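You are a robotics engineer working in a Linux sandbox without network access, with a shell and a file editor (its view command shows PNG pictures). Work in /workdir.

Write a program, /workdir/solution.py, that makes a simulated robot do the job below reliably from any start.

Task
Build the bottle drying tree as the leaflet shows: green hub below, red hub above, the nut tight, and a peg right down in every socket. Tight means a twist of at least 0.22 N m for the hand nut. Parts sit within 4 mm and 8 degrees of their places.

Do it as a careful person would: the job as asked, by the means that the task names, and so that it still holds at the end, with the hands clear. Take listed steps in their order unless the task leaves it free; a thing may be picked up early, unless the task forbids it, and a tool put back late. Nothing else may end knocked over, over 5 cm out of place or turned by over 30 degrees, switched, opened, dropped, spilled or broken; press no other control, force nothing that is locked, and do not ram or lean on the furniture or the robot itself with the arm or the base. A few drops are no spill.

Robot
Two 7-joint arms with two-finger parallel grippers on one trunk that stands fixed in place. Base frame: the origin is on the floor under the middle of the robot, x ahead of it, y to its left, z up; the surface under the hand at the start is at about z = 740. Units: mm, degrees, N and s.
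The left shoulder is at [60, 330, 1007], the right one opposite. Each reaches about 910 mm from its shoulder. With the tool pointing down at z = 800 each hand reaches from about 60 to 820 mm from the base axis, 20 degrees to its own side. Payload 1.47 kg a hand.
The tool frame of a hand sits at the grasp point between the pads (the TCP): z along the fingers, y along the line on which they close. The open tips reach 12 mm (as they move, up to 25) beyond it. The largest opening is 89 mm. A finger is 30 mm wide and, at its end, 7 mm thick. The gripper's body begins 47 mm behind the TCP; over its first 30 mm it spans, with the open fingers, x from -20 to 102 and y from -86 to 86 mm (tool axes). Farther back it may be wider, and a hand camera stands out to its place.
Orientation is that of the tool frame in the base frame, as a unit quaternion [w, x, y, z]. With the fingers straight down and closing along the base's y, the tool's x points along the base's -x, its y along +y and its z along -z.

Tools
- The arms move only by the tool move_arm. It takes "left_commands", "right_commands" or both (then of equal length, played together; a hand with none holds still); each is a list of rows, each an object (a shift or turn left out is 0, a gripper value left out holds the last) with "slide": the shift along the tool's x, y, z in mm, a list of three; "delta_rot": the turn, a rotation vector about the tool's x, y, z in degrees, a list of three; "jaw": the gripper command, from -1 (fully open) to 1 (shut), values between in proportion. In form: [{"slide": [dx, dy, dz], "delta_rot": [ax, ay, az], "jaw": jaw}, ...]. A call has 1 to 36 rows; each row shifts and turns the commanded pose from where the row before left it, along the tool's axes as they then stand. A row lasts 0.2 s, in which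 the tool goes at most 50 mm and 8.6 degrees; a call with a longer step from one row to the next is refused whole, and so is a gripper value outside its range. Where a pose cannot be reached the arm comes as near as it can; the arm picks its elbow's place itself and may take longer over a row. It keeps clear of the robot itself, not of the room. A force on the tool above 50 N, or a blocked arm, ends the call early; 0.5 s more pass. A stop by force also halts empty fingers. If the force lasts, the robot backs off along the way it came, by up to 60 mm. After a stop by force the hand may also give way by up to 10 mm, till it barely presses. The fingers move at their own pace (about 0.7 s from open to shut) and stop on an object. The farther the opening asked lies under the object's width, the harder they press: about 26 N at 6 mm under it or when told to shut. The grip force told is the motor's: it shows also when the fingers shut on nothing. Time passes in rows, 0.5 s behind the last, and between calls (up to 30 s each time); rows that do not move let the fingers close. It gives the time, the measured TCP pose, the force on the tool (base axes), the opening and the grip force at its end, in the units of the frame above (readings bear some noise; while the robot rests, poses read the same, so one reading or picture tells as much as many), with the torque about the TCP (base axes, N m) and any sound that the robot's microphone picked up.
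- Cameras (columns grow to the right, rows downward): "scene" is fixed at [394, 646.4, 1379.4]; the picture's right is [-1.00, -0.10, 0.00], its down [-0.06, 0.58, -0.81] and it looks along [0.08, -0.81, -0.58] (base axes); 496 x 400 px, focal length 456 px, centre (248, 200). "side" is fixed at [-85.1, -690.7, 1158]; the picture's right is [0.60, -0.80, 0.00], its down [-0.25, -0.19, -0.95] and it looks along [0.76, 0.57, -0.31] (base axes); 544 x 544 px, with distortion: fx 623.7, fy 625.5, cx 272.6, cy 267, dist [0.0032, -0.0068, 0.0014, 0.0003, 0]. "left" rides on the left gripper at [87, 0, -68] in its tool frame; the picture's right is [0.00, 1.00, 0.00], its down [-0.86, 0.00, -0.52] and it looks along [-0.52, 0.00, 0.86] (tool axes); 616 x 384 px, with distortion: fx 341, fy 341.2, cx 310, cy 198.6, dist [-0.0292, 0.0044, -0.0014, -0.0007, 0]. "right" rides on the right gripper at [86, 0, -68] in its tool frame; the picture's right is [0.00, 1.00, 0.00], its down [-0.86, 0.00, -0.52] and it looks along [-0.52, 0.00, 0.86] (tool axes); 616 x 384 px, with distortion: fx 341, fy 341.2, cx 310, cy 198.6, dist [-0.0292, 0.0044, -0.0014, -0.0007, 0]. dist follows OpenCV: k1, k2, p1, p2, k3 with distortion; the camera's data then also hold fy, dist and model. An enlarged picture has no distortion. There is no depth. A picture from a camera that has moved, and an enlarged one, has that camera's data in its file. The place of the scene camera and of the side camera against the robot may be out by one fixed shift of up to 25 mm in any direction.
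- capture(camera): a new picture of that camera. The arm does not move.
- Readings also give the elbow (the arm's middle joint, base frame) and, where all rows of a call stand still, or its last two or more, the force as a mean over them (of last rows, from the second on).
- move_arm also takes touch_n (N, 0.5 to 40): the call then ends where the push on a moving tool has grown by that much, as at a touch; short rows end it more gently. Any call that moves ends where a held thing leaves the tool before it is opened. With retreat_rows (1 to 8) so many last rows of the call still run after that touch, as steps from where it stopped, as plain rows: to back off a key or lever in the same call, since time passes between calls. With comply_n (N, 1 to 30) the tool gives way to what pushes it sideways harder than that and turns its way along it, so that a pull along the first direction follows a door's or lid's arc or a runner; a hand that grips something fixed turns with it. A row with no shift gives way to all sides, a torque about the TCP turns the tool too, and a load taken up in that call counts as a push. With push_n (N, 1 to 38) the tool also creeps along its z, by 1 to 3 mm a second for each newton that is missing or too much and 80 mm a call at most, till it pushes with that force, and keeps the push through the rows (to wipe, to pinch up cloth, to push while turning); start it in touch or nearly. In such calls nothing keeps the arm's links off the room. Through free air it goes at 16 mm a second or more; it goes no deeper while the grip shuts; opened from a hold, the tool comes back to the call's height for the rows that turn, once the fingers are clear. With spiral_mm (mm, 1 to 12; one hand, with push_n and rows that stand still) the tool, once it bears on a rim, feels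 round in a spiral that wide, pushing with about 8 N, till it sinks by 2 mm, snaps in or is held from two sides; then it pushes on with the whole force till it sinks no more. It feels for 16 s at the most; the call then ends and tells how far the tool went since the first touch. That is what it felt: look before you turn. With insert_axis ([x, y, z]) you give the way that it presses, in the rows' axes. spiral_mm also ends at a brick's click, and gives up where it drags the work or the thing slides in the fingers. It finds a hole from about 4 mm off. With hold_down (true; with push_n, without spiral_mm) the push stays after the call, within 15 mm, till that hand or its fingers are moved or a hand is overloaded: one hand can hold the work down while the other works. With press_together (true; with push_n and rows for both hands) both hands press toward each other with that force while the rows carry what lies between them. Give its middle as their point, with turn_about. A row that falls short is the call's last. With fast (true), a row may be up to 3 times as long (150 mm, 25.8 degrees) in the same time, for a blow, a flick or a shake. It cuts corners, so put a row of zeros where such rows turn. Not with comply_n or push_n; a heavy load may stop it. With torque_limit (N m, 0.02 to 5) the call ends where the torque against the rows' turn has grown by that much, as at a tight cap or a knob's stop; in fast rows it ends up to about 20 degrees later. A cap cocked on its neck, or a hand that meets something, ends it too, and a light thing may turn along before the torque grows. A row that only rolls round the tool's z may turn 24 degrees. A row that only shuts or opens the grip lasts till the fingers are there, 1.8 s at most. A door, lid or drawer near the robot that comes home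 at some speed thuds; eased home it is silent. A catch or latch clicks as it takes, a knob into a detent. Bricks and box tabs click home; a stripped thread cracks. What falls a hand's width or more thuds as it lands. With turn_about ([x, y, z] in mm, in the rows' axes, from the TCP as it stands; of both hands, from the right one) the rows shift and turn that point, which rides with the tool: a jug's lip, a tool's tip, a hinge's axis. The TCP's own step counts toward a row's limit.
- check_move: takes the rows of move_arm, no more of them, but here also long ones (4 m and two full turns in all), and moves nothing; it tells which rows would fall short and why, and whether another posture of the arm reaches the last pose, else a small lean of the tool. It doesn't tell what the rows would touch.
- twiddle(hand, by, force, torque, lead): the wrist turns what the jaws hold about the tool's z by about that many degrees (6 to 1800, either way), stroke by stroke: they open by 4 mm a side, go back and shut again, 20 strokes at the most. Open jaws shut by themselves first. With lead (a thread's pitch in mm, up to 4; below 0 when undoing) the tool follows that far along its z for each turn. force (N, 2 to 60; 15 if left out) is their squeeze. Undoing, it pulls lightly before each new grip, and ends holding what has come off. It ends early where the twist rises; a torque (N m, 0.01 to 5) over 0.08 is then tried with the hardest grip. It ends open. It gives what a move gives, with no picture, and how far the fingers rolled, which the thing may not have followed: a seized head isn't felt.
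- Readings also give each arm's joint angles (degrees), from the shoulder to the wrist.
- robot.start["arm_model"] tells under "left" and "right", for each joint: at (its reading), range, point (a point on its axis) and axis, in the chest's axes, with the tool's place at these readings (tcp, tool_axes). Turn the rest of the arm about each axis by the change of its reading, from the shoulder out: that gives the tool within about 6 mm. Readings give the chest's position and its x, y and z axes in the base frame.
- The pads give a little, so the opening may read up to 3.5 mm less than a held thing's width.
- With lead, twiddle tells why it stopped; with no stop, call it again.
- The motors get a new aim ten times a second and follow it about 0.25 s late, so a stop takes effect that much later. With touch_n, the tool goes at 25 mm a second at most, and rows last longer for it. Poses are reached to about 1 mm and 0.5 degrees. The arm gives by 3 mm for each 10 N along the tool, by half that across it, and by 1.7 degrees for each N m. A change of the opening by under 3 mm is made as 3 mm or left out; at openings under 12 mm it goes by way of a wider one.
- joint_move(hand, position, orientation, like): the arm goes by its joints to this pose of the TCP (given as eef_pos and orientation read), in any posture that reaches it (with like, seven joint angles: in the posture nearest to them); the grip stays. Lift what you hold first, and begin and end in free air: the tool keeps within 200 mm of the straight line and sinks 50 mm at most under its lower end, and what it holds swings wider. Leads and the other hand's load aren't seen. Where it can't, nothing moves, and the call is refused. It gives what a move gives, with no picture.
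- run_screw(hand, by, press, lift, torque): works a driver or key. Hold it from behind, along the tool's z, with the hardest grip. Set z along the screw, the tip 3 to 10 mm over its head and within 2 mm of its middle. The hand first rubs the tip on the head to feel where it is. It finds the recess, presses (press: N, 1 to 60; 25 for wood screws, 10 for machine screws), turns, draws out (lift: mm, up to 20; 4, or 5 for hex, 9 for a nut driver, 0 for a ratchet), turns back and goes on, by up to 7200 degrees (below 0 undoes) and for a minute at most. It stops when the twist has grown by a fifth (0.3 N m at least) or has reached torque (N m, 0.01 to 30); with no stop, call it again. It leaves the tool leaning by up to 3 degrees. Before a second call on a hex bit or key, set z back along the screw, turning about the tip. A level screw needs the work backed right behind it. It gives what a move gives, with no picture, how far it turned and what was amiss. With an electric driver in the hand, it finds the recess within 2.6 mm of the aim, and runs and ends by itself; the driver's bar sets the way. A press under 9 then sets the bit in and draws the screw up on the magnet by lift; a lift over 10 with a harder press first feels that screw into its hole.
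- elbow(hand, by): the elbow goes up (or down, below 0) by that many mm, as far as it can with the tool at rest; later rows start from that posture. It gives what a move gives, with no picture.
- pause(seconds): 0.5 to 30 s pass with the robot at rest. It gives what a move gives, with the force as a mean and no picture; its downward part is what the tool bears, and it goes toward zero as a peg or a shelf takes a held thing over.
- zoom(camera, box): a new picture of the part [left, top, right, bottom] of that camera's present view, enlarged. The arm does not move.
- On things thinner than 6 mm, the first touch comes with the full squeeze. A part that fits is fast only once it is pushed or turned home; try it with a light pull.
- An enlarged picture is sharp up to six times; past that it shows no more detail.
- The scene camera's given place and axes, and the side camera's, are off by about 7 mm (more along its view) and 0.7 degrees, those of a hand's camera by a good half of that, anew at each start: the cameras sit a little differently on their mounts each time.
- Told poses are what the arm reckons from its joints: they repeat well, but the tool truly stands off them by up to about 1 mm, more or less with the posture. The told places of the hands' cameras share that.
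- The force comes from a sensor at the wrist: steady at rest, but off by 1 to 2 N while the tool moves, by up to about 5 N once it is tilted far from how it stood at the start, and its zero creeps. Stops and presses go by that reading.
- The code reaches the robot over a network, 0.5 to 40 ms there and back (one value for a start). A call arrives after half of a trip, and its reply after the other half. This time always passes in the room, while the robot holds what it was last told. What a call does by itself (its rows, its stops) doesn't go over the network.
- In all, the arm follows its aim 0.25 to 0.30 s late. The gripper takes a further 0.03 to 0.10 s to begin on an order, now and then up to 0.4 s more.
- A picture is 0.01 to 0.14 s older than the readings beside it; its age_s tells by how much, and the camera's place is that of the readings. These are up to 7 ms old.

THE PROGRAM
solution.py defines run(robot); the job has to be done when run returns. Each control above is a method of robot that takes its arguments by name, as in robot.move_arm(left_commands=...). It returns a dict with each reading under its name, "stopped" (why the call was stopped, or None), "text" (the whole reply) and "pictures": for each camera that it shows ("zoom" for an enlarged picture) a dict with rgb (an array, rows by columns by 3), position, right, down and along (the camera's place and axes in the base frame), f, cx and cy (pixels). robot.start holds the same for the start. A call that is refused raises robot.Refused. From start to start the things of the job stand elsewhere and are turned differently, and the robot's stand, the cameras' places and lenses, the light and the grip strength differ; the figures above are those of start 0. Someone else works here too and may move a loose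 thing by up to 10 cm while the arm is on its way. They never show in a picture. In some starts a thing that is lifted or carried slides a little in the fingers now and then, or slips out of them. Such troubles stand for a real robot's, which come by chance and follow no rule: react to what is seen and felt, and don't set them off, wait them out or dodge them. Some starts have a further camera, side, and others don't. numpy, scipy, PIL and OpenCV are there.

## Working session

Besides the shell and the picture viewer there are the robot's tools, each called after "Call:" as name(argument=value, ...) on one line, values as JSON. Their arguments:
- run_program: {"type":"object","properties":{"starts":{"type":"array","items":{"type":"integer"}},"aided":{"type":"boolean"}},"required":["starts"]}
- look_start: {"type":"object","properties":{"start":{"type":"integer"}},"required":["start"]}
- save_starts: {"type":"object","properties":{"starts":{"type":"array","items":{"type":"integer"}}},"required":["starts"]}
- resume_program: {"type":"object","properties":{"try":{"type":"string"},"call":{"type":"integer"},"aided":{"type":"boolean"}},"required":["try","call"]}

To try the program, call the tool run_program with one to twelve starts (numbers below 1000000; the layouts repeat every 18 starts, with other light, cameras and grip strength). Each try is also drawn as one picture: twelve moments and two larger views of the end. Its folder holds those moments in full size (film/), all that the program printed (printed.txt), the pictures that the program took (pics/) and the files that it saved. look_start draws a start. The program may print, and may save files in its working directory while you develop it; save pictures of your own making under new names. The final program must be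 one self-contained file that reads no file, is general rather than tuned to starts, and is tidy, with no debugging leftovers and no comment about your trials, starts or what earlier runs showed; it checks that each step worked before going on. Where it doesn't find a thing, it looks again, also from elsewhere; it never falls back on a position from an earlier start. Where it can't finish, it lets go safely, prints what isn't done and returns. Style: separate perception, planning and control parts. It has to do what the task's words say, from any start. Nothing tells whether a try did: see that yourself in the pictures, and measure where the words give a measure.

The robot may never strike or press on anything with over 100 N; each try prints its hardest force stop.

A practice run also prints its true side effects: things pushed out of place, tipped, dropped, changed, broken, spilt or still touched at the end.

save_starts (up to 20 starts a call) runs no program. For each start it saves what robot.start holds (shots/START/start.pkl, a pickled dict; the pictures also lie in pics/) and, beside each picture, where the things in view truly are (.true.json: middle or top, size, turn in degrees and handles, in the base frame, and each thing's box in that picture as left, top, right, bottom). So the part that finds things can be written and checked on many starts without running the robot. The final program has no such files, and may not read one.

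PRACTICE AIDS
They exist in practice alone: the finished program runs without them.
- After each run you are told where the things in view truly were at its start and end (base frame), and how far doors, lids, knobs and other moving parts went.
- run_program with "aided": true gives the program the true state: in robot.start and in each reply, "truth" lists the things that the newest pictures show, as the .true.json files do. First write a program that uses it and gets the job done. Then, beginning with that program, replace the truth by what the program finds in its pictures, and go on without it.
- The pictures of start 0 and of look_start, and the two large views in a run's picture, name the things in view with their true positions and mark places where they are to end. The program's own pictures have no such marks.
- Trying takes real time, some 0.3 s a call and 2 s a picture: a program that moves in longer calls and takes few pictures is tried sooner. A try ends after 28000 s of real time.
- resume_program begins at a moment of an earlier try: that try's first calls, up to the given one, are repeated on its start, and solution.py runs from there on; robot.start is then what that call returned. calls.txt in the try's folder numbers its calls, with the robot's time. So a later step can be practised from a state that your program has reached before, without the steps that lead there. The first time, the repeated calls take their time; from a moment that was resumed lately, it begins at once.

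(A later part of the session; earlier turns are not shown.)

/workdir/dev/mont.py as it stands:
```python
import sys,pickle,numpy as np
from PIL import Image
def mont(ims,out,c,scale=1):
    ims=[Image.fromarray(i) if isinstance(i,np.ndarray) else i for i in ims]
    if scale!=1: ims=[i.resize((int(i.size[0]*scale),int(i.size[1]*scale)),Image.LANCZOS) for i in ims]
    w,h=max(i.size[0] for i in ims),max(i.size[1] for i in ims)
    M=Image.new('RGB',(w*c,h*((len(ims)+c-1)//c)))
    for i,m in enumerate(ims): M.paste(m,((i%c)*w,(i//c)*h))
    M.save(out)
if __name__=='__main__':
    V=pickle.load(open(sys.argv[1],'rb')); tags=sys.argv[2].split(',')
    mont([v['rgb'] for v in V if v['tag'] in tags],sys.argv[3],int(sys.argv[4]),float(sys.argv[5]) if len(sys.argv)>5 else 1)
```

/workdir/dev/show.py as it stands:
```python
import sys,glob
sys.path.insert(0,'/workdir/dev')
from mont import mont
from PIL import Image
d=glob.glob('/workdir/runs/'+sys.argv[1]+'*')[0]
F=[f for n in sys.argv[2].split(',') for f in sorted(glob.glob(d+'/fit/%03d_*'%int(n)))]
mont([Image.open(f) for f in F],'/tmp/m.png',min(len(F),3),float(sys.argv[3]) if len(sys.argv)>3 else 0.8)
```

```bash
cd /workdir && wc -l runs/013_start1/log.txt && awk 'NR>44' runs/013_start1/log.txt | cut -c1-190 | head -150
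```

```text
236 runs/013_start1/log.txt
[143]    fit 35 green hub sup 0.96 at [399.14 290.13 739.89] yaw 30.7 d [-0.02  0.03 -0.09 -0.    0.01  0.03]
[146]    fit 36 green hub sup 0.96 at [399.16 290.05 739.83] yaw 30.7 d [-0.03 -0.08 -0.06 -0.    0.01 -0.01]
[148] > slide_on  left green hub[399. 290. 800.] green hub[449. -19. 774.]
[150]    fit 37 green hub sup 0.98 at [399.04 290.07 800.73] yaw 30.6 d [-0.23  0.05 -0.18  0.01 -0.31  0.1 ]
[150]    fit 38 green hub sup 0.97 at [399.03 290.07 800.73] yaw 30.6 d [-0.23  0.06 -0.19  0.01 -0.32  0.1 ]
[155]    fit 39 green hub sup 0.96 at [449.33 -19.5  964.98] yaw 96.3 d [-0.19 -0.02  0.21 -0.01 -0.04 -0.04]
[155]    fit 40 green hub sup 0.96 at [449.33 -19.5  964.98] yaw 96.3 d [-0.19 -0.02  0.21 -0.01 -0.04 -0.04]
[161]    fit 41 post sup 0.94 at [449.78 -19.6  932.67] yaw 6.1 d [ 0.31 -0.34  0.17 -0.   -0.   -0.53]
[164]    fit 42 green hub sup 0.95 at [449.98 -19.96 955.62] yaw 95.9 d [ 0.36 -0.07  0.12  0.02 -0.09  0.03]
[164]    fit 43 green hub sup 0.96 at [449.98 -19.96 955.62] yaw 95.9 d [-0.48 -0.08 -0.4   0.02 -0.09  0.04]
[177]    feed to 148.5 -> 148.9 F [-0.    0.08  0.03] off [ -0.64  -0.17 148.93   0.01  -0.19  -0.31]
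[186]    feed to 5.0 -> 5.5 F [0.17 0.01 0.09] off [-0.03 -0.12  5.45  0.05 -0.01 -0.23]
[188]       stop: move_arm stopped in row 8 (left hand): the force on the tool changed by as much as was asked; the commanded pose now li
[190]       stop: move_arm stopped in row 4 (left hand): the force on the tool changed by as much as was asked; the commanded pose now li
[191]    feed to -4.0 -> -0.2 F [-0.01  0.09  1.08] off [-0.02 -0.02 -0.25  0.05 -0.01 -0.23]
[198] > pick  errand(1.56 left spacer[676. 243. 740.] tilt -44)
[203]    fit 44 spacer sup 0.99 at [675.12 242.38 740.17] yaw -43.4 d [-0.05 -1.13  0.17 -0.   -0.   -0.04]
[206]    fit 45 spacer sup 0.95 at [675.13 243.1  740.23] yaw -43.4 d [-0.49  0.53  0.07 -0.   -0.   -0.  ]
[209]    fit 46 spacer sup 0.99 at [675.06 243.09 740.04] yaw -43.4 d [-0.04 -0.05 -0.19 -0.   -0.    0.  ]
[211] > slide_on  left spacer[674. 243. 800.] spacer[450. -20. 834.]
[213]    fit 47 spacer sup 1.00 at [674.04 243.04 800.25] yaw -43.4 d [ 0.2  -0.34 -0.34  0.09 -0.05 -0.09]
[213]    fit 48 spacer sup 1.00 at [674.01 243.03 800.26] yaw -43.4 d [ 0.21  0.6  -0.4  -0.03  2.87  0.03]
[218]    fit 49 spacer sup 1.00 at [450.09 -19.91 965.11] yaw -83.7 d [-0.13  0.16  0.03 -0.05  0.13  0.05]
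[218]    fit 50 spacer sup 1.00 at [450.1  -19.91 965.11] yaw -83.7 d [-0.13  0.19  0.04 -0.03  0.14  0.03]
[224]    fit 51 post sup 0.92 at [449.78 -19.59 932.46] yaw 7.7 d [ 0.    0.01 -0.21  0.    0.01  1.65]
[227]    fit 52 spacer sup 0.98 at [450.31 -19.46 956.47] yaw -82.7 d [ 0.09 -0.02 -0.31 -0.01 -0.07  0.01]
[227]    fit 53 spacer sup 0.98 at [450.3  -19.46 956.48] yaw -82.7 d [ 0.1  -0.02 -0.33 -0.02 -0.1   0.02]
[241]    feed to 88.5 -> 88.6 F [-0.03  0.16 -0.05] off [ 0.04  0.56 88.61  0.29 -0.11 -0.3 ]
[248]    feed to 5.0 -> 5.0 F [0.01 0.3  0.02] off [-0.3   0.41  5.    0.27 -0.07 -0.2 ]
[250]       stop: move_arm stopped in row 9 (left hand): the force on the tool changed by as much as was asked; the commanded pose now li
[252]       stop: move_arm stopped in row 4 (left hand): the force on the tool changed by as much as was asked; the commanded pose now li
[253]    feed to -4.0 -> 0.2 F [-0.08  0.05  0.45] off [-0.03  0.17  0.2   0.27 -0.07 -0.2 ]
[260] > pick  errand(0.84 right red hub[ 310. -245.  740.] tilt -30)
[265]    fit 54 red hub sup 0.96 at [ 309.49 -245.18  740.06] yaw -3.8 d [-0.13  0.03  0.06  0.    0.   -0.03]
[268]    fit 55 red hub sup 0.98 at [ 309.47 -245.09  740.08] yaw -3.8 d [-0.03  0.09  0.02 -0.    0.01 -0.05]
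[271]    fit 56 red hub sup 0.97 at [ 309.44 -245.11  740.06] yaw -3.8 d [-0.02 -0.02 -0.03 -0.01  0.01  0.04]
[273] > slide_on  right red hub[ 309. -245.  800.] red hub[450. -20. 874.]
[275]    fit 57 red hub sup 0.94 at [ 309.54 -245.03  799.77] yaw -3.8 d [ 0.57 -0.14 -0.46  0.03 -0.32  0.03]
[275]    fit 58 red hub sup 0.93 at [ 309.55 -245.02  799.77] yaw -3.8 d [ 0.57 -0.15 -0.46  0.03 -0.32  0.04]
[280]    fit 59 red hub sup 0.94 at [449.73 -20.56 964.66] yaw -82.2 d [-0.44  0.02 -0.11 -0.02  0.14 -0.09]
[280]    fit 60 red hub sup 0.95 at [449.72 -20.56 964.66] yaw -82.2 d [-0.44  0.02 -0.11 -0.02  0.14 -0.09]
[286]    fit 61 post sup 0.87 at [449.6  -19.54 932.56] yaw 7.0 d [-0.17  0.07  0.11  0.   -0.   -0.73]
[289]    fit 62 red hub sup 0.97 at [450.05 -18.97 956.28] yaw -83.2 d [ 0.17  0.01  0.23 -0.05 -0.04 -0.01]
[289]    fit 63 red hub sup 0.97 at [450.05 -18.97 956.28] yaw -83.2 d [ 0.17  0.01  0.23 -0.05 -0.04 -0.01]
[303]    feed to 48.5 -> 49.0 F [ 0.64  1.27 -0.51] off [-0.19 -0.21 49.    0.05 -0.26 -0.16]
[308]    feed to 5.0 -> 4.5 F [1.71 2.6  0.62] off [ 0.27 -0.11  4.51 -0.08 -0.2  -0.19]
[310]       stop: move_arm stopped in row 9 (right hand): the force on the tool changed by as much as was asked; the commanded pose now l
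[312]       stop: move_arm stopped in row 4 (right hand): the force on the tool changed by as much as was asked; the commanded pose now l
[313]    feed to -4.0 -> 0.3 F [0.2  0.23 0.88] off [ 0.08 -0.16  0.32 -0.11 -0.02 -0.1 ]
[320] > pick  errand(1.01 right nut[ 473. -214.  740.] tilt 0)
[325]    fit 64 nut sup 0.77 at [ 472.71 -214.42  740.01] yaw -24.7 d [-0.16 -0.63  0.01  0.   -0.   -0.17]
[328]    fit 65 nut sup 0.80 at [ 472.57 -214.42  739.97] yaw -24.7 d [-0.13 -0.06 -0.04 -0.   -0.   -0.05]
[331]    fit 66 nut sup 0.90 at [ 472.51 -214.23  739.9 ] yaw -24.7 d [-0.13  0.15 -0.07  0.   -0.01 -0.  ]
[333] > start_nut  right nut[ 472. -214.  800.] nut[450. -20. 934.]
[335]    fit 67 nut sup 0.89 at [ 472.15 -214.51  799.61] yaw -24.8 d [ 0.46  0.43 -0.41 -0.03  0.68  0.11]
[335]    fit 68 nut sup 0.89 at [ 472.13 -214.51  799.59] yaw -24.8 d [ 0.47  0.44 -0.37 -0.02 -2.33  0.11]
[340]    fit 69 nut sup 0.90 at [449.89 -19.1  965.62] yaw 7.0 d [ 0.17  0.18 -0.11 -0.04  0.23  0.08]
[340]    fit 70 nut sup 0.89 at [449.85 -19.11 965.59] yaw 7.0 d [ 0.13  0.19 -0.08 -0.03  0.21  0.08]
[346]    fit 71 red hub sup 0.89 at [449.35 -19.73 873.94] yaw -83.2 d [ 0.16 -0.27 -0.13  0.    0.   -0.23]
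[349]    fit 72 nut sup 0.90 at [448.76 -19.25 956.54] yaw 6.9 d [-0.8   0.06 -0.    0.08 -0.36  0.02]
[349]    fit 73 nut sup 0.87 at [449.74 -18.91 957.23] yaw 6.9 d [ 0.94  0.93 -0.12 -0.11  0.41  0.01]
[356]       stop: move_arm stopped in row 9 (right hand): the force on the tool changed by as much as was asked; the commanded pose now l
[358]       stop: move_arm stopped in row 4 (right hand): the force on the tool changed by as much as was asked; the commanded pose now l
[359]    feed to 5.0 -> 8.2 F [0.19 0.09 0.47] off [0.21 0.11 8.19 0.04 0.01 0.37]
[360]       twiddle 1020.0 7 [449.4, -19.2, 966.2]
[361]       twiddle 900.0 6 [449.5, -19.5, 964.0]
[362]       stop: twiddle the twist at the wrist rose to the torque asked for
[362]       twiddle 246.0 4 [449.9, -19.0, 962.9]
[369] > pick  errand(0.85 left peg[484. 164. 745.] tilt -15)
[374]    fit 74 peg sup 0.76 at [483.98 164.27 745.  ] yaw -82.6 d [-0.09 -0.46  0.   -0.   -0.   -0.  ]
[377]    fit 75 peg sup 0.88 at [483.85 163.69 745.01] yaw -82.6 d [ 0.55 -0.2   0.01 -0.   -0.   -0.  ]
[380]    fit 76 peg sup 0.82 at [483.93 164.07 745.01] yaw -82.6 d [-0.37  0.13 -0.   -0.   -0.   -0.  ]
[382] > plug_in  left peg[484. 164. 805.] peg[461.  -4. 788.]
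[384]    fit 77 peg sup 0.78 at [483.11 163.86 805.16] yaw -82.6 d [ 0.3  -0.49 -0.13  0.11 -0.03 -0.03]
[384]    fit 78 peg sup 0.57 at [481.21 177.99 806.76] yaw -82.6 d [-6.16  0.35  2.83 -0.01  1.2   0.  ]
[388]    fit 79 peg sup 0.88 at [479.65  19.58 820.86] yaw -45.9 d [-0.23 -0.33  0.32 -0.12  0.31  0.03]
[388]    fit 80 peg sup 0.88 at [479.65  19.52 820.81] yaw -45.9 d [-0.39 -0.37  0.43 -0.14  0.4   0.04]
[394]    fit 81 green hub sup 0.94 at [450.06 -19.79 773.96] yaw 95.9 d [-0.16 -0.71  0.03 -0.    0.   -1.1 ]
[397]    fit 82 peg sup 0.94 at [477.9   14.08 814.52] yaw -46.4 d [-0.25  0.   -0.04 -0.01  0.06  0.  ]
[397]    fit 83 peg sup 0.78 at [477.77  15.77 815.65] yaw -47.2 d [-0.46  0.09 -0.78  0.05  1.23 -0.02]
[405]    feed to 23.0 -> 22.4 F [-0.18 -0.01  0.05] off [ 0.21 -0.69 22.39 -0.12 -0.03  0.2 ]
[412]    feed to -5.0 -> 0.9 F [-2.91 -3.24 13.86] off [ 1.38  0.83  0.85  0.09 -0.33 -0.17]
[419] > pick  errand(0.83 right peg[ 510. -357.  745.] tilt -15)
[424]    fit 84 peg sup 0.74 at [ 509.65 -357.39  745.  ] yaw 44.5 d [-0.49  0.26  0.   -0.   -0.   -0.  ]
[427]    fit 85 peg sup 0.76 at [ 509.74 -357.04  745.  ] yaw 44.5 d [ 0.31  0.19 -0.   -0.   -0.   -0.  ]
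[430]    fit 86 peg sup 0.76 at [ 510.12 -356.69  745.01] yaw 44.5 d [ 0.52 -0.02  0.   -0.    0.   -0.  ]
[432] > plug_in  right peg[ 510. -356.  804.] peg[465. -32. 788.]
[434]    fit 87 peg sup 0.83 at [ 509.51 -356.83  804.  ] yaw 44.5 d [-0.19  0.37 -0.15  0.02  0.52 -0.01]
[434]    fit 88 peg sup 0.73 at [ 509.2  -357.63  805.1 ] yaw 44.5 d [-0.16 -0.66  0.63  0.17  5.12 -0.05]
[438]    fit 89 peg sup 0.86 at [488.26 -52.94 821.64] yaw 27.9 d [ 0.57  0.22 -0.01  0.02  0.04 -0.01]
[438]    fit 90 peg sup 0.85 at [488.25 -54.24 822.72] yaw 28.5 d [-0.54  0.38 -1.08  0.14  1.09 -0.04]
[444]    fit 91 green hub sup 0.88 at [450.02 -19.33 773.84] yaw 95.9 d [ 0.46 -0.01 -0.13 -0.    0.    0.03]
[447]    fit 92 peg sup 0.92 at [483.69 -46.32 814.65] yaw 27.4 d [-0.33 -0.13  0.16  0.05  0.07 -0.02]
[447]    fit 93 peg sup 0.46 at [476.05 -53.82 816.19] yaw 32.7 d [-3.76  0.75  1.51 -0.1   2.46  0.03]
[455]    feed to 23.0 -> 23.6 F [-0.08  0.08  0.09] off [-0.84 -0.09 23.6  -0.22  0.21 -0.31]
[462]    feed to -5.0 -> 1.0 F [-1.34  0.9  11.63] off [ 1.37 -0.53  0.98  0.09 -0.52 -0.35]
[469] > pick  errand(0.83 left peg[478. 214. 745.] tilt -15)
[474]    fit 94 peg sup 0.78 at [477.49 213.85 745.  ] yaw -82.6 d [-0.1  -0.51 -0.   -0.   -0.   -0.  ]
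[477]    fit 95 peg sup 0.82 at [477.23 213.53 745.  ] yaw -82.6 d [ 0.29 -0.3   0.   -0.    0.   -0.  ]
[480]    fit 96 peg sup 0.79 at [477.3  213.81 745.05] yaw -82.6 d [-0.27  0.11  0.05 -0.    0.   -0.  ]
[482] > plug_in  left peg[477. 214. 805.] peg[438. -34. 788.]
[484]    fit 97 peg sup 0.88 at [476.44 214.13 804.91] yaw -82.6 d [ 0.51 -0.48 -0.4   0.13 -0.11 -0.04]
[484]    fit 98 peg sup 0.89 at [476.47 214.24 805.07] yaw -82.6 d [ 0.89  0.55 -0.69  0.01 -0.3  -0.  ]
[490]    fit 99 peg sup 0.84 at [418.61 -57.57 821.25] yaw -129.1 d [-0.38  0.29  0.59 -0.02  0.21  0.01]
[490]    fit 100 peg sup 0.86 at [418.62 -57.54 821.09] yaw -129.1 d [-0.75  0.34  0.83  0.01  0.41 -0.  ]
[496]    fit 101 green hub sup 0.92 at [449.9  -19.67 773.85] yaw 95.9 d [-0.33  0.16  0.02  0.    0.01 -0.03]
[499]    fit 102 peg sup 0.87 at [422.18 -53.95 814.86] yaw -129.4 d [-0.28 -0.14 -0.03  0.2   0.2  -0.06]
[499]    fit 103 peg sup 0.84 at [422.21 -53.92 814.69] yaw -129.4 d [ 0.34  0.98  0.87  0.15  0.42 -0.04]
[507]    feed to 23.0 -> 22.7 F [-0.02 -0.1   0.02] off [ 0.89 -0.47 22.69  0.07 -0.04 -0.18]
[516]    feed to -5.0 -> -3.5 F [-0.71 -2.66 19.43] off [ 2.85  1.08 -3.48  0.41 -0.68  0.19]
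[525] > pick  errand(0.78 right peg[ 418. -335.  745.] tilt -15)
[530]    fit 104 peg sup 0.73 at [ 417.92 -335.29  744.99] yaw 44.5 d [-0.46  0.31 -0.01  0.   -0.    0.  ]
[533]    fit 105 peg sup 0.70 at [ 417.79 -335.27  744.98] yaw 44.5 d [-0.08  0.1  -0.01  0.   -0.    0.  ]
[536]    fit 106 peg sup 0.74 at [ 416.91 -334.67  744.97] yaw 44.5 d [-0.21  1.05 -0.01  0.   -0.    0.  ]
[538] > plug_in  right peg[ 417. -334.  805.] peg[435.  -7. 788.]
[540]    fit 107 peg sup 0.90 at [ 418.11 -334.69  804.56] yaw 44.5 d [ 0.42 -0.05  0.1   0.17  0.49 -0.05]
[540]    fit 108 peg sup 0.89 at [ 418.14 -334.71  804.63] yaw 44.5 d [ 0.6  -0.05 -0.02  0.16  0.39 -0.04]
[547]    fit 109 peg sup 0.86 at [410.46  11.34 821.52] yaw 74.2 d [ 0.03  0.16 -0.17 -0.15 -0.06  0.04]
[547]    fit 110 peg sup 0.85 at [410.46  11.26 821.34] yaw 74.2 d [-0.42 -0.96  0.13 -0.1   0.18  0.03]
[553]    fit 111 green hub sup 0.81 at [450.23 -19.43 774.07] yaw 96.0 d [ 0.21 -0.36  0.22 -0.   -0.    0.16]
[556]    fit 112 peg sup 0.90 at [416.43   7.55 816.08] yaw 74.0 d [-0.23 -0.04  0.09  0.06  0.36 -0.02]
[556]    fit 113 peg sup 0.91 at [416.43   7.52 816.03] yaw 74.0 d [-0.35 -0.04  0.17  0.06  0.42 -0.02]
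[561]    feed to 23.0 -> 22.4 F [-0.07 -0.15  0.15] off [ 0.54  0.78 22.42  0.04 -0.01 -0.14]
[568]    feed to -5.0 -> -0.2 F [-4.23  0.3  19.24] off [ 1.28 -0.01 -0.17 -0.18 -0.34 -0.09]
[577] > pick  errand(0.99 left peg[564. 175. 745.] tilt 30)
[583]    fit 114 peg sup 1.00 at [563.17 174.47 745.  ] yaw -82.6 d [-0.01 -0.62  0.   -0.    0.   -0.  ]
[586]    fit 115 peg sup 0.89 at [563.11 174.46 745.01] yaw -82.6 d [-0.01 -0.06  0.01 -0.   -0.   -0.  ]
[589]    fit 116 peg sup 0.88 at [563.25 174.01 745.01] yaw -82.6 d [ 0.46  0.08 -0.01 -0.   -0.    0.  ]
[591] > plug_in  left peg[564. 174. 804.] peg[470. -17. 889.]
[593]    fit 117 peg sup 0.90 at [563.72 174.58 805.12] yaw -82.6 d [ 0.89 -0.04 -0.65 -0.17 -0.13 -0.1 ]
[593]    fit 118 peg sup 0.00 at [580.47 178.12 805.02] yaw -82.6 d [ 0.  0.  0.  0.  0. -0.]
[598]    fit 119 peg sup 0.99 at [500.14 -13.14 922.24] yaw 160.7 d [ 0.42 -0.21 -0.23  0.09  0.08  0.05]
[598]    fit 120 peg sup 0.98 at [500.19 -13.14 922.29] yaw 160.7 d [ 0.48 -0.22 -0.28  0.09  0.07  0.05]
[604]    fit 121 red hub sup 0.84 at [450.05 -19.88 874.26] yaw -83.3 d [ 0.41 -0.24  0.19 -0.    0.01 -0.09]
[607]    fit 122 peg sup 0.97 at [493.92 -14.66 915.7 ] yaw 160.7 d [ 0.06  0.06 -0.25 -0.01 -0.01 -0.  ]
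[607]    fit 123 peg sup 0.98 at [493.95 -14.66 915.73] yaw 160.7 d [ 0.09  0.06 -0.28 -0.01 -0.02 -0.  ]
[615]    feed to 23.0 -> 22.9 F [ 0.07 -0.11  0.13] off [-0.36  0.34 22.95  0.02  0.18  0.07]
[624]    feed to -5.0 -> 0.2 F [-1.24  1.28 23.72] off [ 0.07 -0.07  0.18  0.35  1.86  0.17]
[631] > pick  errand(0.92 left peg[557. 224. 745.] tilt -15)
[636]    fit 124 peg sup 0.72 at [556.81 223.97 745.  ] yaw -82.6 d [ 0.08 -0.55  0.   -0.   -0.   -0.  ]
[639]    fit 125 peg sup 0.77 at [556.89 223.8  745.  ] yaw -82.6 d [ 0.17  0.07  0.   -0.   -0.   -0.  ]
[642]    fit 126 peg sup 0.73 at [557.28 223.32 745.01] yaw -82.6 d [ 0.53  0.32  0.01 -0.   -0.   -0.  ]
[644] > plug_in  left peg[559. 222. 805.] peg[431. -22. 889.]
[646]    fit 127 peg sup 0.88 at [557.28 222.   804.17] yaw -82.6 d [ 0.16 -0.23  0.1   0.11  0.52 -0.03]
[646]    fit 128 peg sup 0.71 at [556.11 223.06 806.26] yaw -82.7 d [-1.5  -0.25  0.21  0.1   0.37 -0.02]
[652]    fit 129 peg sup 0.90 at [401.01 -24.82 922.35] yaw 160.4 d [ 0.4   0.11 -0.08  0.06 -0.01 -0.02]
[652]    fit 130 peg sup 0.48 at [410.02 -18.78 933.82] yaw 154.5 d [-4.54  0.12  3.24 -0.17  1.61  0.05]
[658]    fit 131 red hub sup 0.90 at [449.59 -19.86 873.54] yaw -83.4 d [-0.07 -0.45 -0.73  0.    0.   -0.09]
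[661]    fit 132 peg sup 0.90 at [405.82 -24.9  914.86] yaw 160.9 d [ 0.29 -0.29 -0.25  0.21 -0.29 -0.06]
[661]    fit 133 peg sup 0.78 at [399.17 -28.29 912.78] yaw 161.8 d [ 2.44 -0.55 -1.31 -0.03  4.68  0.01]
```

View /workdir/runs/013_start1/film.png

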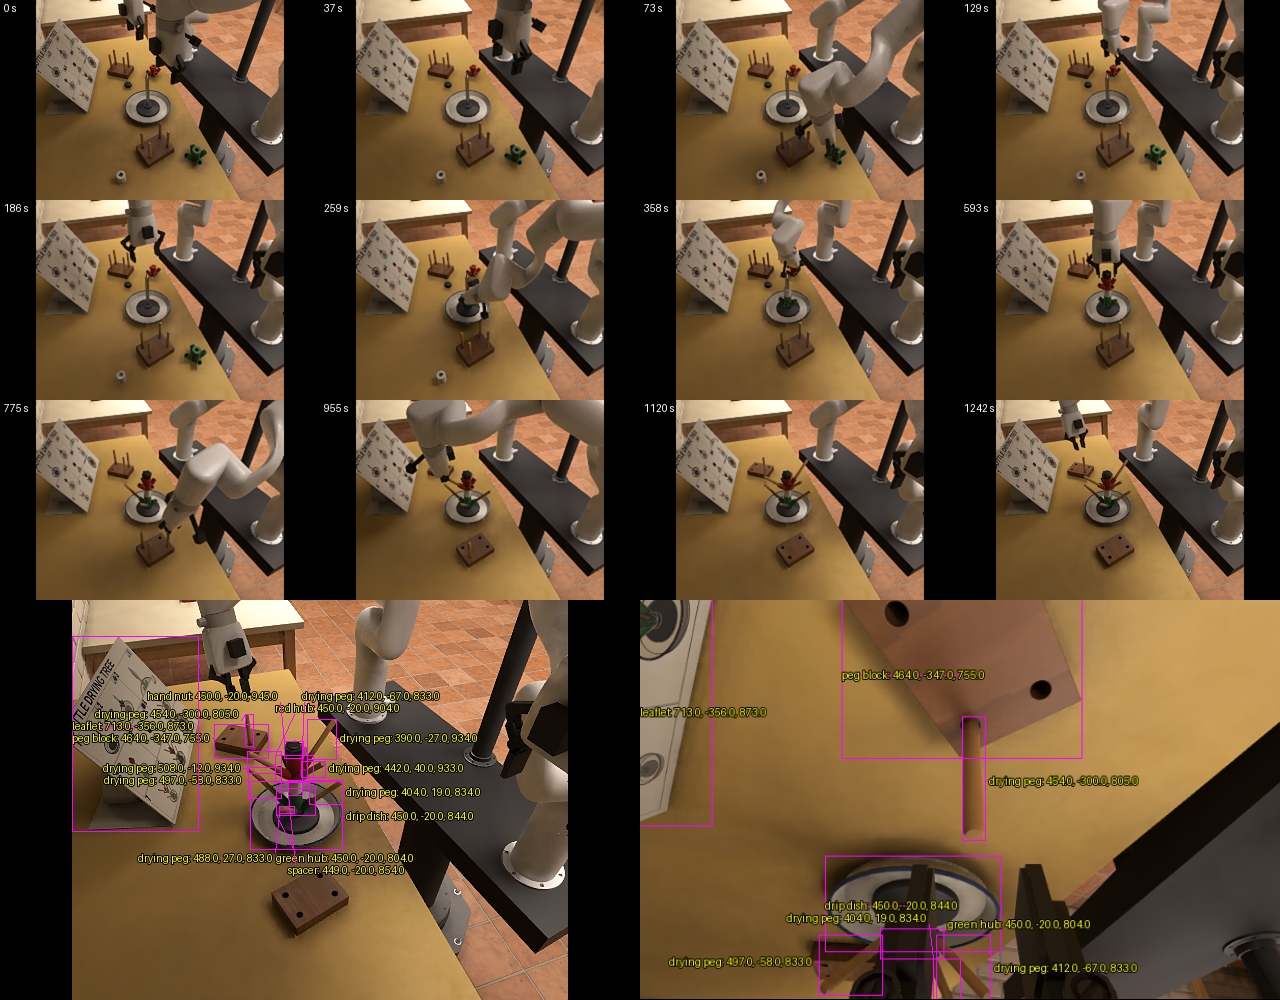

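```bash
cd /workdir && tail -42 runs/013_start1/log.txt | cut -c1-170 | grep -v "hub\|leaflet\|block\|dish"; python3 dev/show.py 013 74,84,105,124,145,77,82,119,64 0.7
```

```text
[669]    feed to 23.0 -> 23.4 F [ 0.01 -0.01 -0.08] off [ 0.19  0.7  23.45 -0.09 -0.07 -0.05]
[676]    feed to -5.0 -> 1.0 F [ 3.12 -3.59 15.76] off [-0.93  0.75  0.96 -0.18 -0.11 -0.1 ]
[684] > pick  errand(0.84 right peg[ 475. -392.  745.] tilt 15)
[689]    fit 134 peg sup 0.86 at [ 473.94 -392.28  745.01] yaw 44.5 d [-0.42  0.38  0.01  0.01  0.   -0.  ]
[692]    fit 135 peg sup 0.84 at [ 473.88 -392.26  745.03] yaw 44.5 d [-0.03  0.06  0.02 -0.    0.   -0.  ]
[695]    fit 136 peg sup 0.80 at [ 473.9  -392.25  745.04] yaw 44.5 d [ 0.03 -0.01  0.02 -0.   -0.   -0.  ]
[697] > plug_in  right peg[ 474. -393.  805.] peg[447.  -1. 888.]
[699]    fit 137 peg sup 0.90 at [ 473.19 -393.22  805.56] yaw 44.5 d [ 1.08  0.26 -0.97  0.1  -0.14  0.03]
[699]    fit 138 peg sup 0.89 at [ 473.18 -393.24  805.62] yaw 44.5 d [ 2.31 -1.07 -0.31  0.12 -0.15  0.03]
[705]    fit 139 peg sup 0.89 at [444.5   29.   921.23] yaw -150.2 d [ 0.05  0.38  0.17 -0.16  0.02 -0.03]
[705]    fit 140 peg sup 0.89 at [444.48  28.82 921.12] yaw -150.2 d [-0.14  0.41  0.32 -0.14  0.07 -0.04]
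[714]    fit 142 peg sup 0.89 at [444.56  23.74 915.55] yaw -150.2 d [-0.3   0.1  -0.31 -0.02 -0.01 -0.  ]
[714]    fit 143 peg sup 0.90 at [444.56  23.65 915.5 ] yaw -150.2 d [ 0.76  0.12  0.47 -0.01  0.01 -0.  ]
[721]    feed to 23.0 -> 22.1 F [-0.15 -0.03 -0.07] off [-0.95 -0.03 22.15  0.08  0.18 -0.17]
[728]    feed to -5.0 -> 1.5 F [ 0.91  0.82 13.48] off [-1.82 -0.75  1.5  -0.23  1.12 -0.09]
[737] > pick  errand(0.82 right peg[ 454. -300.  745.] tilt -15)
[742]    fit 144 peg sup 0.46 at [ 450.47 -288.37  745.  ] yaw 44.5 d [ 5.64 10.98 -0.    0.    0.   -0.  ]
[742] SETBACK the peg is not where it was
[744] > survey 
[774] > inspect_tree 
[782] > pick  errand(0.81 right peg[ 454. -300.  745.] tilt -15)
[787]    fit 151 peg sup 0.50 at [ 450.34 -288.43  745.  ] yaw 44.5 d [ 5.69 10.69  0.    0.    0.   -0.  ]
[787] SETBACK the peg is not where it was
[789] > survey 
[819] > inspect_tree 
[827] > pick  errand(0.81 right peg[ 454. -300.  745.] tilt -15)
[832]    fit 158 peg sup 0.44 at [ 450.54 -288.58  745.  ] yaw 44.5 d [ 5.63 10.59  0.    0.    0.   -0.  ]
[832] SETBACK the peg is not where it was
[834] real time 1387
```

View /tmp/m.png

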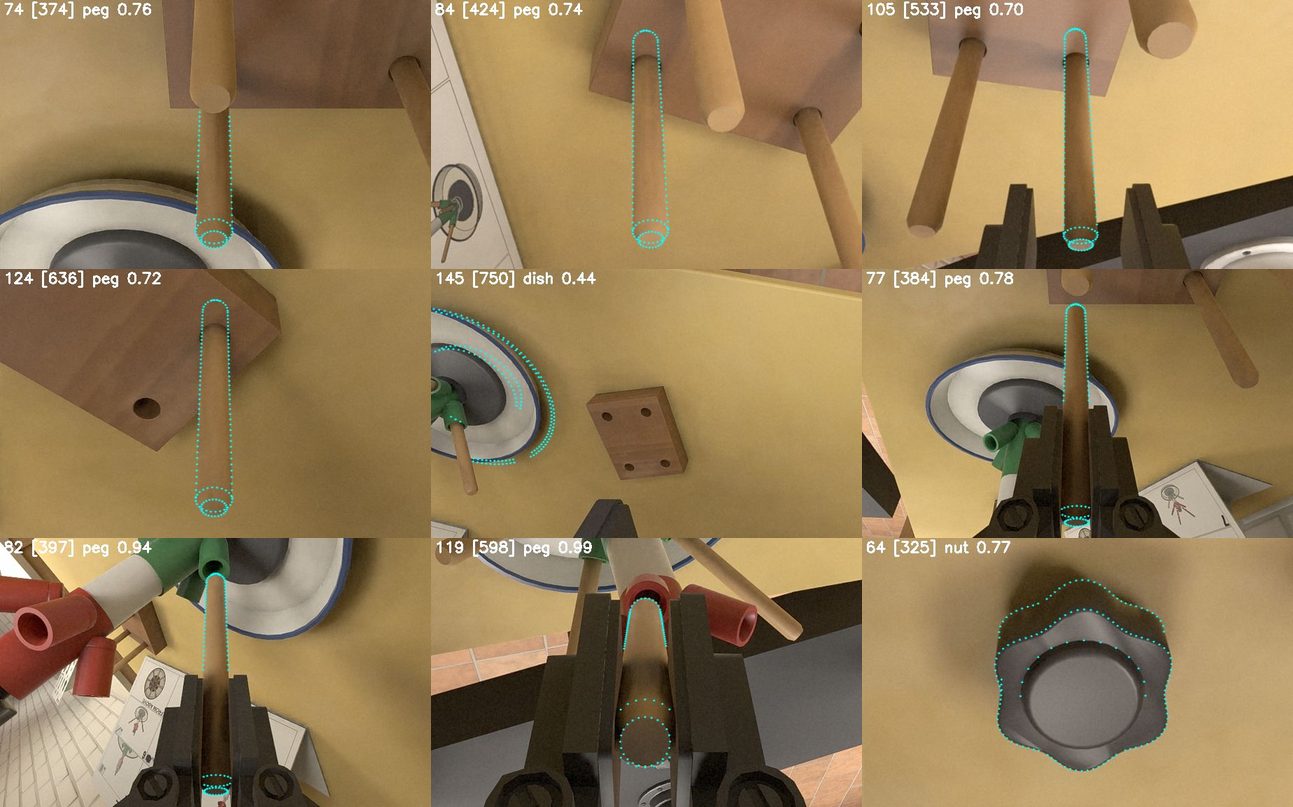

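```bash
cd /workdir && python3 dev/show.py 013 144,151,106,126,136,142 0.9; ls runs/013_start1/pics | head; ls runs/013_start1/pics | wc -l; sed -n 736,745p runs/013_start1/calls.txt | cut -c1-200
```

```text
000_left.json
000_left.png
000_right.json
000_right.png
000_scene.json
000_scene.png
000_side.json
000_side.png
002_left.json
002_left.png
308
736 1107.2 s pause
737 1108.3 s move_arm
738 1110.0 s move_arm
739 1111.5 s joint_move
740 1113.1 s joint_move
741 1114.1 s pause
742 1114.1 s zoom
743 1114.9 s move_arm
744 1115.7 s move_arm
745 1117.3 s joint_move
```

View /tmp/m.png

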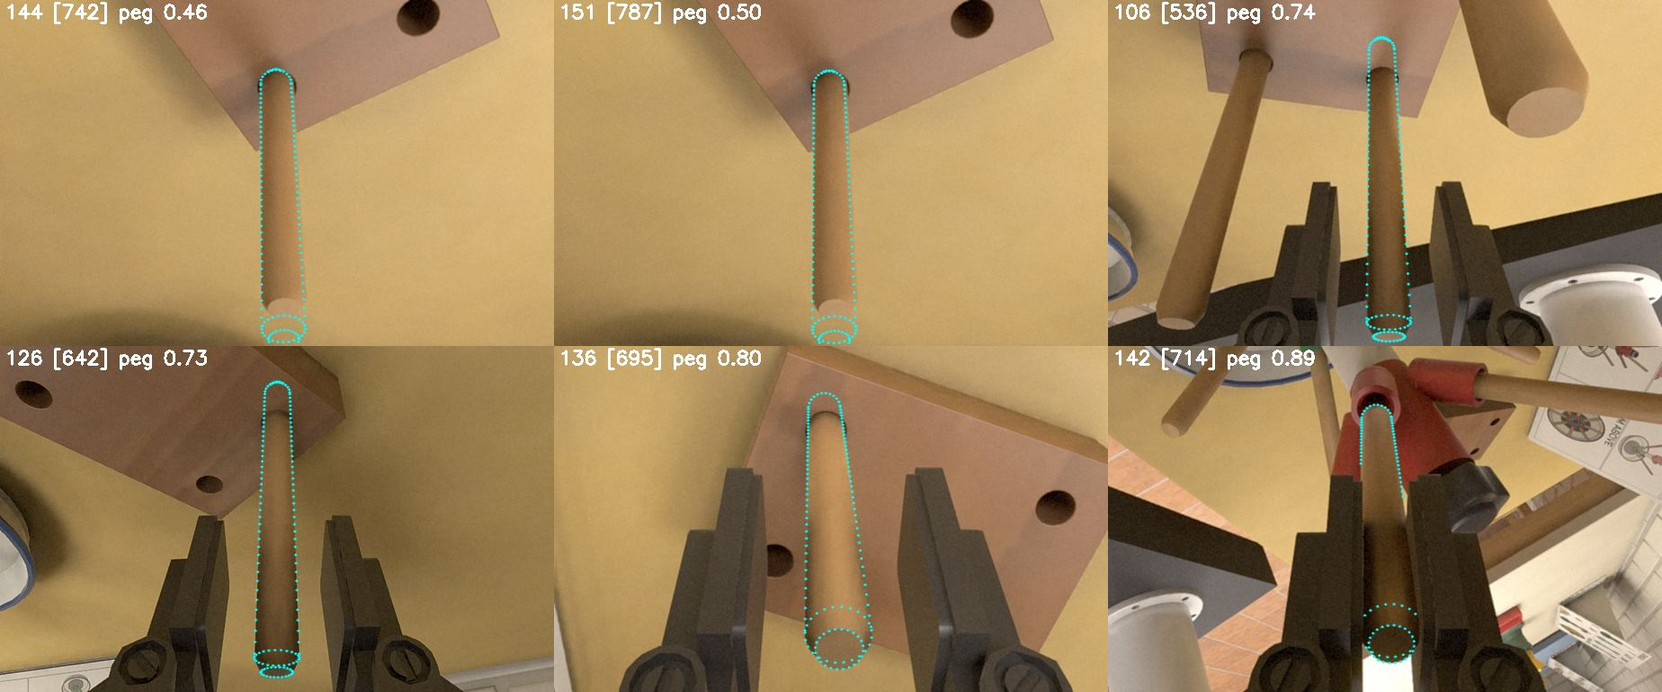

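```bash
cd /workdir && grep -n -i -m12 "twiddle\|sound\|twist" runs/006_start0/printed.txt | cut -c1-420; grep -n -m3 -i "mean" runs/00[2-6]_start0/printed.txt | cut -c1-600 | head -5
```

```text
118:[194] the twist at the wrist rose to the torque asked for ['time_s: 402.6', 'right_eef_pos: [565.5, -75.4, 968.3]', 'right_orientation: [0.001, 0.995, 0.098, -0.001]', 'right_contact_force: [0.1, -0.8, -0.1]', 'right_mean force: [0.1, -0.74, -0.22]', 'right_moment: [0.12, 0.02, -0.01]', 'right_opening: 57.9', 'right_finger_force: 0.0', 'right_joint angles: [18.6, 18.9, 9.7, 92.6, -3.4, 68.9, 17.8]', 'right_elbow:
runs/003_start0/printed.txt:61:left_mean force: [0.28, -0.26, 0.55]
runs/003_start0/printed.txt:70:right_mean force: [-0.1, -0.32, -0.54]
runs/003_start0/printed.txt:87:left_mean force: [0.22, -0.25, 0.55]
runs/006_start0/printed.txt:92:left_mean force: [0.23, -0.84, 0.24]
runs/006_start0/printed.txt:101:right_mean force: [-0.22, -0.23, -0.55]
```

```bash
cd /workdir && sed -n 86,120p runs/006_start0/printed.txt | cut -c1-900
```

```text
[182] nut z 208.3615033263834
[184] [([567.0, -76.0, 958.0], 134.0, 1, [946.0, 970.0])]
[184] time_s: 219.4
left_eef_pos: [300.3, 494.4, 1099.1]
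left_orientation: [0.002, 0.708, 0.706, 0.001]
left_contact_force: [0.1, -0.8, 0.2]
left_mean force: [0.23, -0.84, 0.24]
left_moment: [0.11, 0.01, 0.0]
left_opening: 47.7
left_finger_force: 0.0
left_joint angles: [-34.1, -35.9, -0.3, 127.0, 0.0, 88.8, 55.5]
left_elbow: [-47.2, 257.9, 1275.0]
right_eef_pos: [566.7, -75.9, 975.2]
right_orientation: [-0.004, 0.384, 0.923, 0.004]
right_contact_force: [-0.2, -0.2, -0.5]
right_mean force: [-0.22, -0.23, -0.55]
right_moment: [0.03, 0.0, -0.01]
right_opening: 38.7
right_finger_force: 26.0
right_joint angles: [25.1, 18.5, 1.6, 91.9, 0.2, 69.7, -108.4]
right_elbow: [188.7, -268.0, 1268.0]
chest position: [0.1, -0.1, 1006.8]
chest axes: [[1.0, 0.0, 0.0], [0.0, 1.0, 0.0], [0.0, 0.0, 1.0]]
[185] None ['time_s: 239.4', 'right_eef_pos: [565.4, -75.0, 974.5]', 'right_orientation: [-0.003, 0.923, -0.384, -0.003]', 'right_contact_force: [0.0, -0.2, 0.0]', 'right_mean force: [-0.3, -0.27, -0.11]', 'right_moment: [0.04, 0.01, -0.01]', 'right_opening: 57.6', 'right_finger_force: 0.1', 'right_joint angles: [36.6, 18.7, -11.9, 92.1, 4.6, 69.7, 68.9]', 'right_elbow: [181.1, -254.1, 1268.2]', 'fingers rolled: 360.0', 'strokes: 3']
[186] [([566.0, -75.0, 953.0], 134.0, 0, [941.0, 964.0])]
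[187] [([566.0, -75.0, 844.0], 75.0, 0, [740.0, 947.0])]
[188] None ['time_s: 305.0', 'right_eef_pos: [565.7, -75.8, 970.5]', 'right_orientation: [-0.001, -0.381, 0.924, 0.002]', 'right_contact_force: [0.2, -0.7, -0.1]', 'right_mean force: [0.08, -0.68, -0.09]', 'right_moment: [0.1, 0.04, -0.01]', 'right_opening: 57.6', 'right_finger_force: 0.1', 'right_joint angles: [35.7, 18.7, -10.8, 92.6, 4.0, 69.1, 159.3]', 'right_elbow: [182.1, -255.1, 1268.1]', 'fingers rolled: 990.0', 'strokes: 7']
[189] [([566.0, -75.0, 949.0], -134.0, 0, [938.0, 961.0])]
[190] [([566.0, -75.0, 844.0], 75.0, 0, [740.0, 947.0])]
[191] None ['time_s: 368.1', 'right_eef_pos: [565.5, -75.5, 968.6]', 'right_orientation: [0.001, -0.381, 0.925, -0.004]', 'right_contact_force: [0.2, -0.5, 0.1]', 'right_mean force: [0.08, -0.48, -0.04]', 'right_moment: [0.06, 0.03, -0.01]', 'right_opening: 57.6', 'right_finger_force: 0.0', 'right_joint angles: [33.7, 18.6, -8.0, 92.9, 2.3, 68.6, 160.5]', 'right_elbow: [182.9, -257.2, 1267.9]', 'fingers rolled: 900.0', 'strokes: 6']
[192] [([566.0, -75.0, 946.0], 47.0, 0, [935.0, 958.0])]
[193] [([566.0, -75.0, 844.0], 75.0, 0, [740.0, 947.0])]
[194] the twist at the wrist rose to the torque asked for ['time_s: 402.6', 'right_eef_pos: [565.5, -75.4, 968.3]', 'right_orientation: [0.001, 0.995, 0.098, -0.001]', 'right_contact_force: [0.1, -0.8, -0.1]', 'right_mean force: [0.1, -0.74, -0.22]', 'right_moment: [0.12, 0.02, -0.01]', 'right_opening: 57.9', 'right_finger_force: 0.0', 'right_joint angles: [18.6, 18.9, 9.7, 92.6, -3.4, 68.9, 17.8]', 'right_elbow: [193.7, -276.0, 1267.1]', 'fingers rolled: 183.0', 'strokes: 4', 'stopped: the twist at the wrist rose to the torque asked for']
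[195] [([566.0, -75.0, 945.0], -147.0, 0, [934.0, 957.0])]
[196] [([566.0, -75.0, 844.0], 75.0, 0, [740.0, 947.0])]
```

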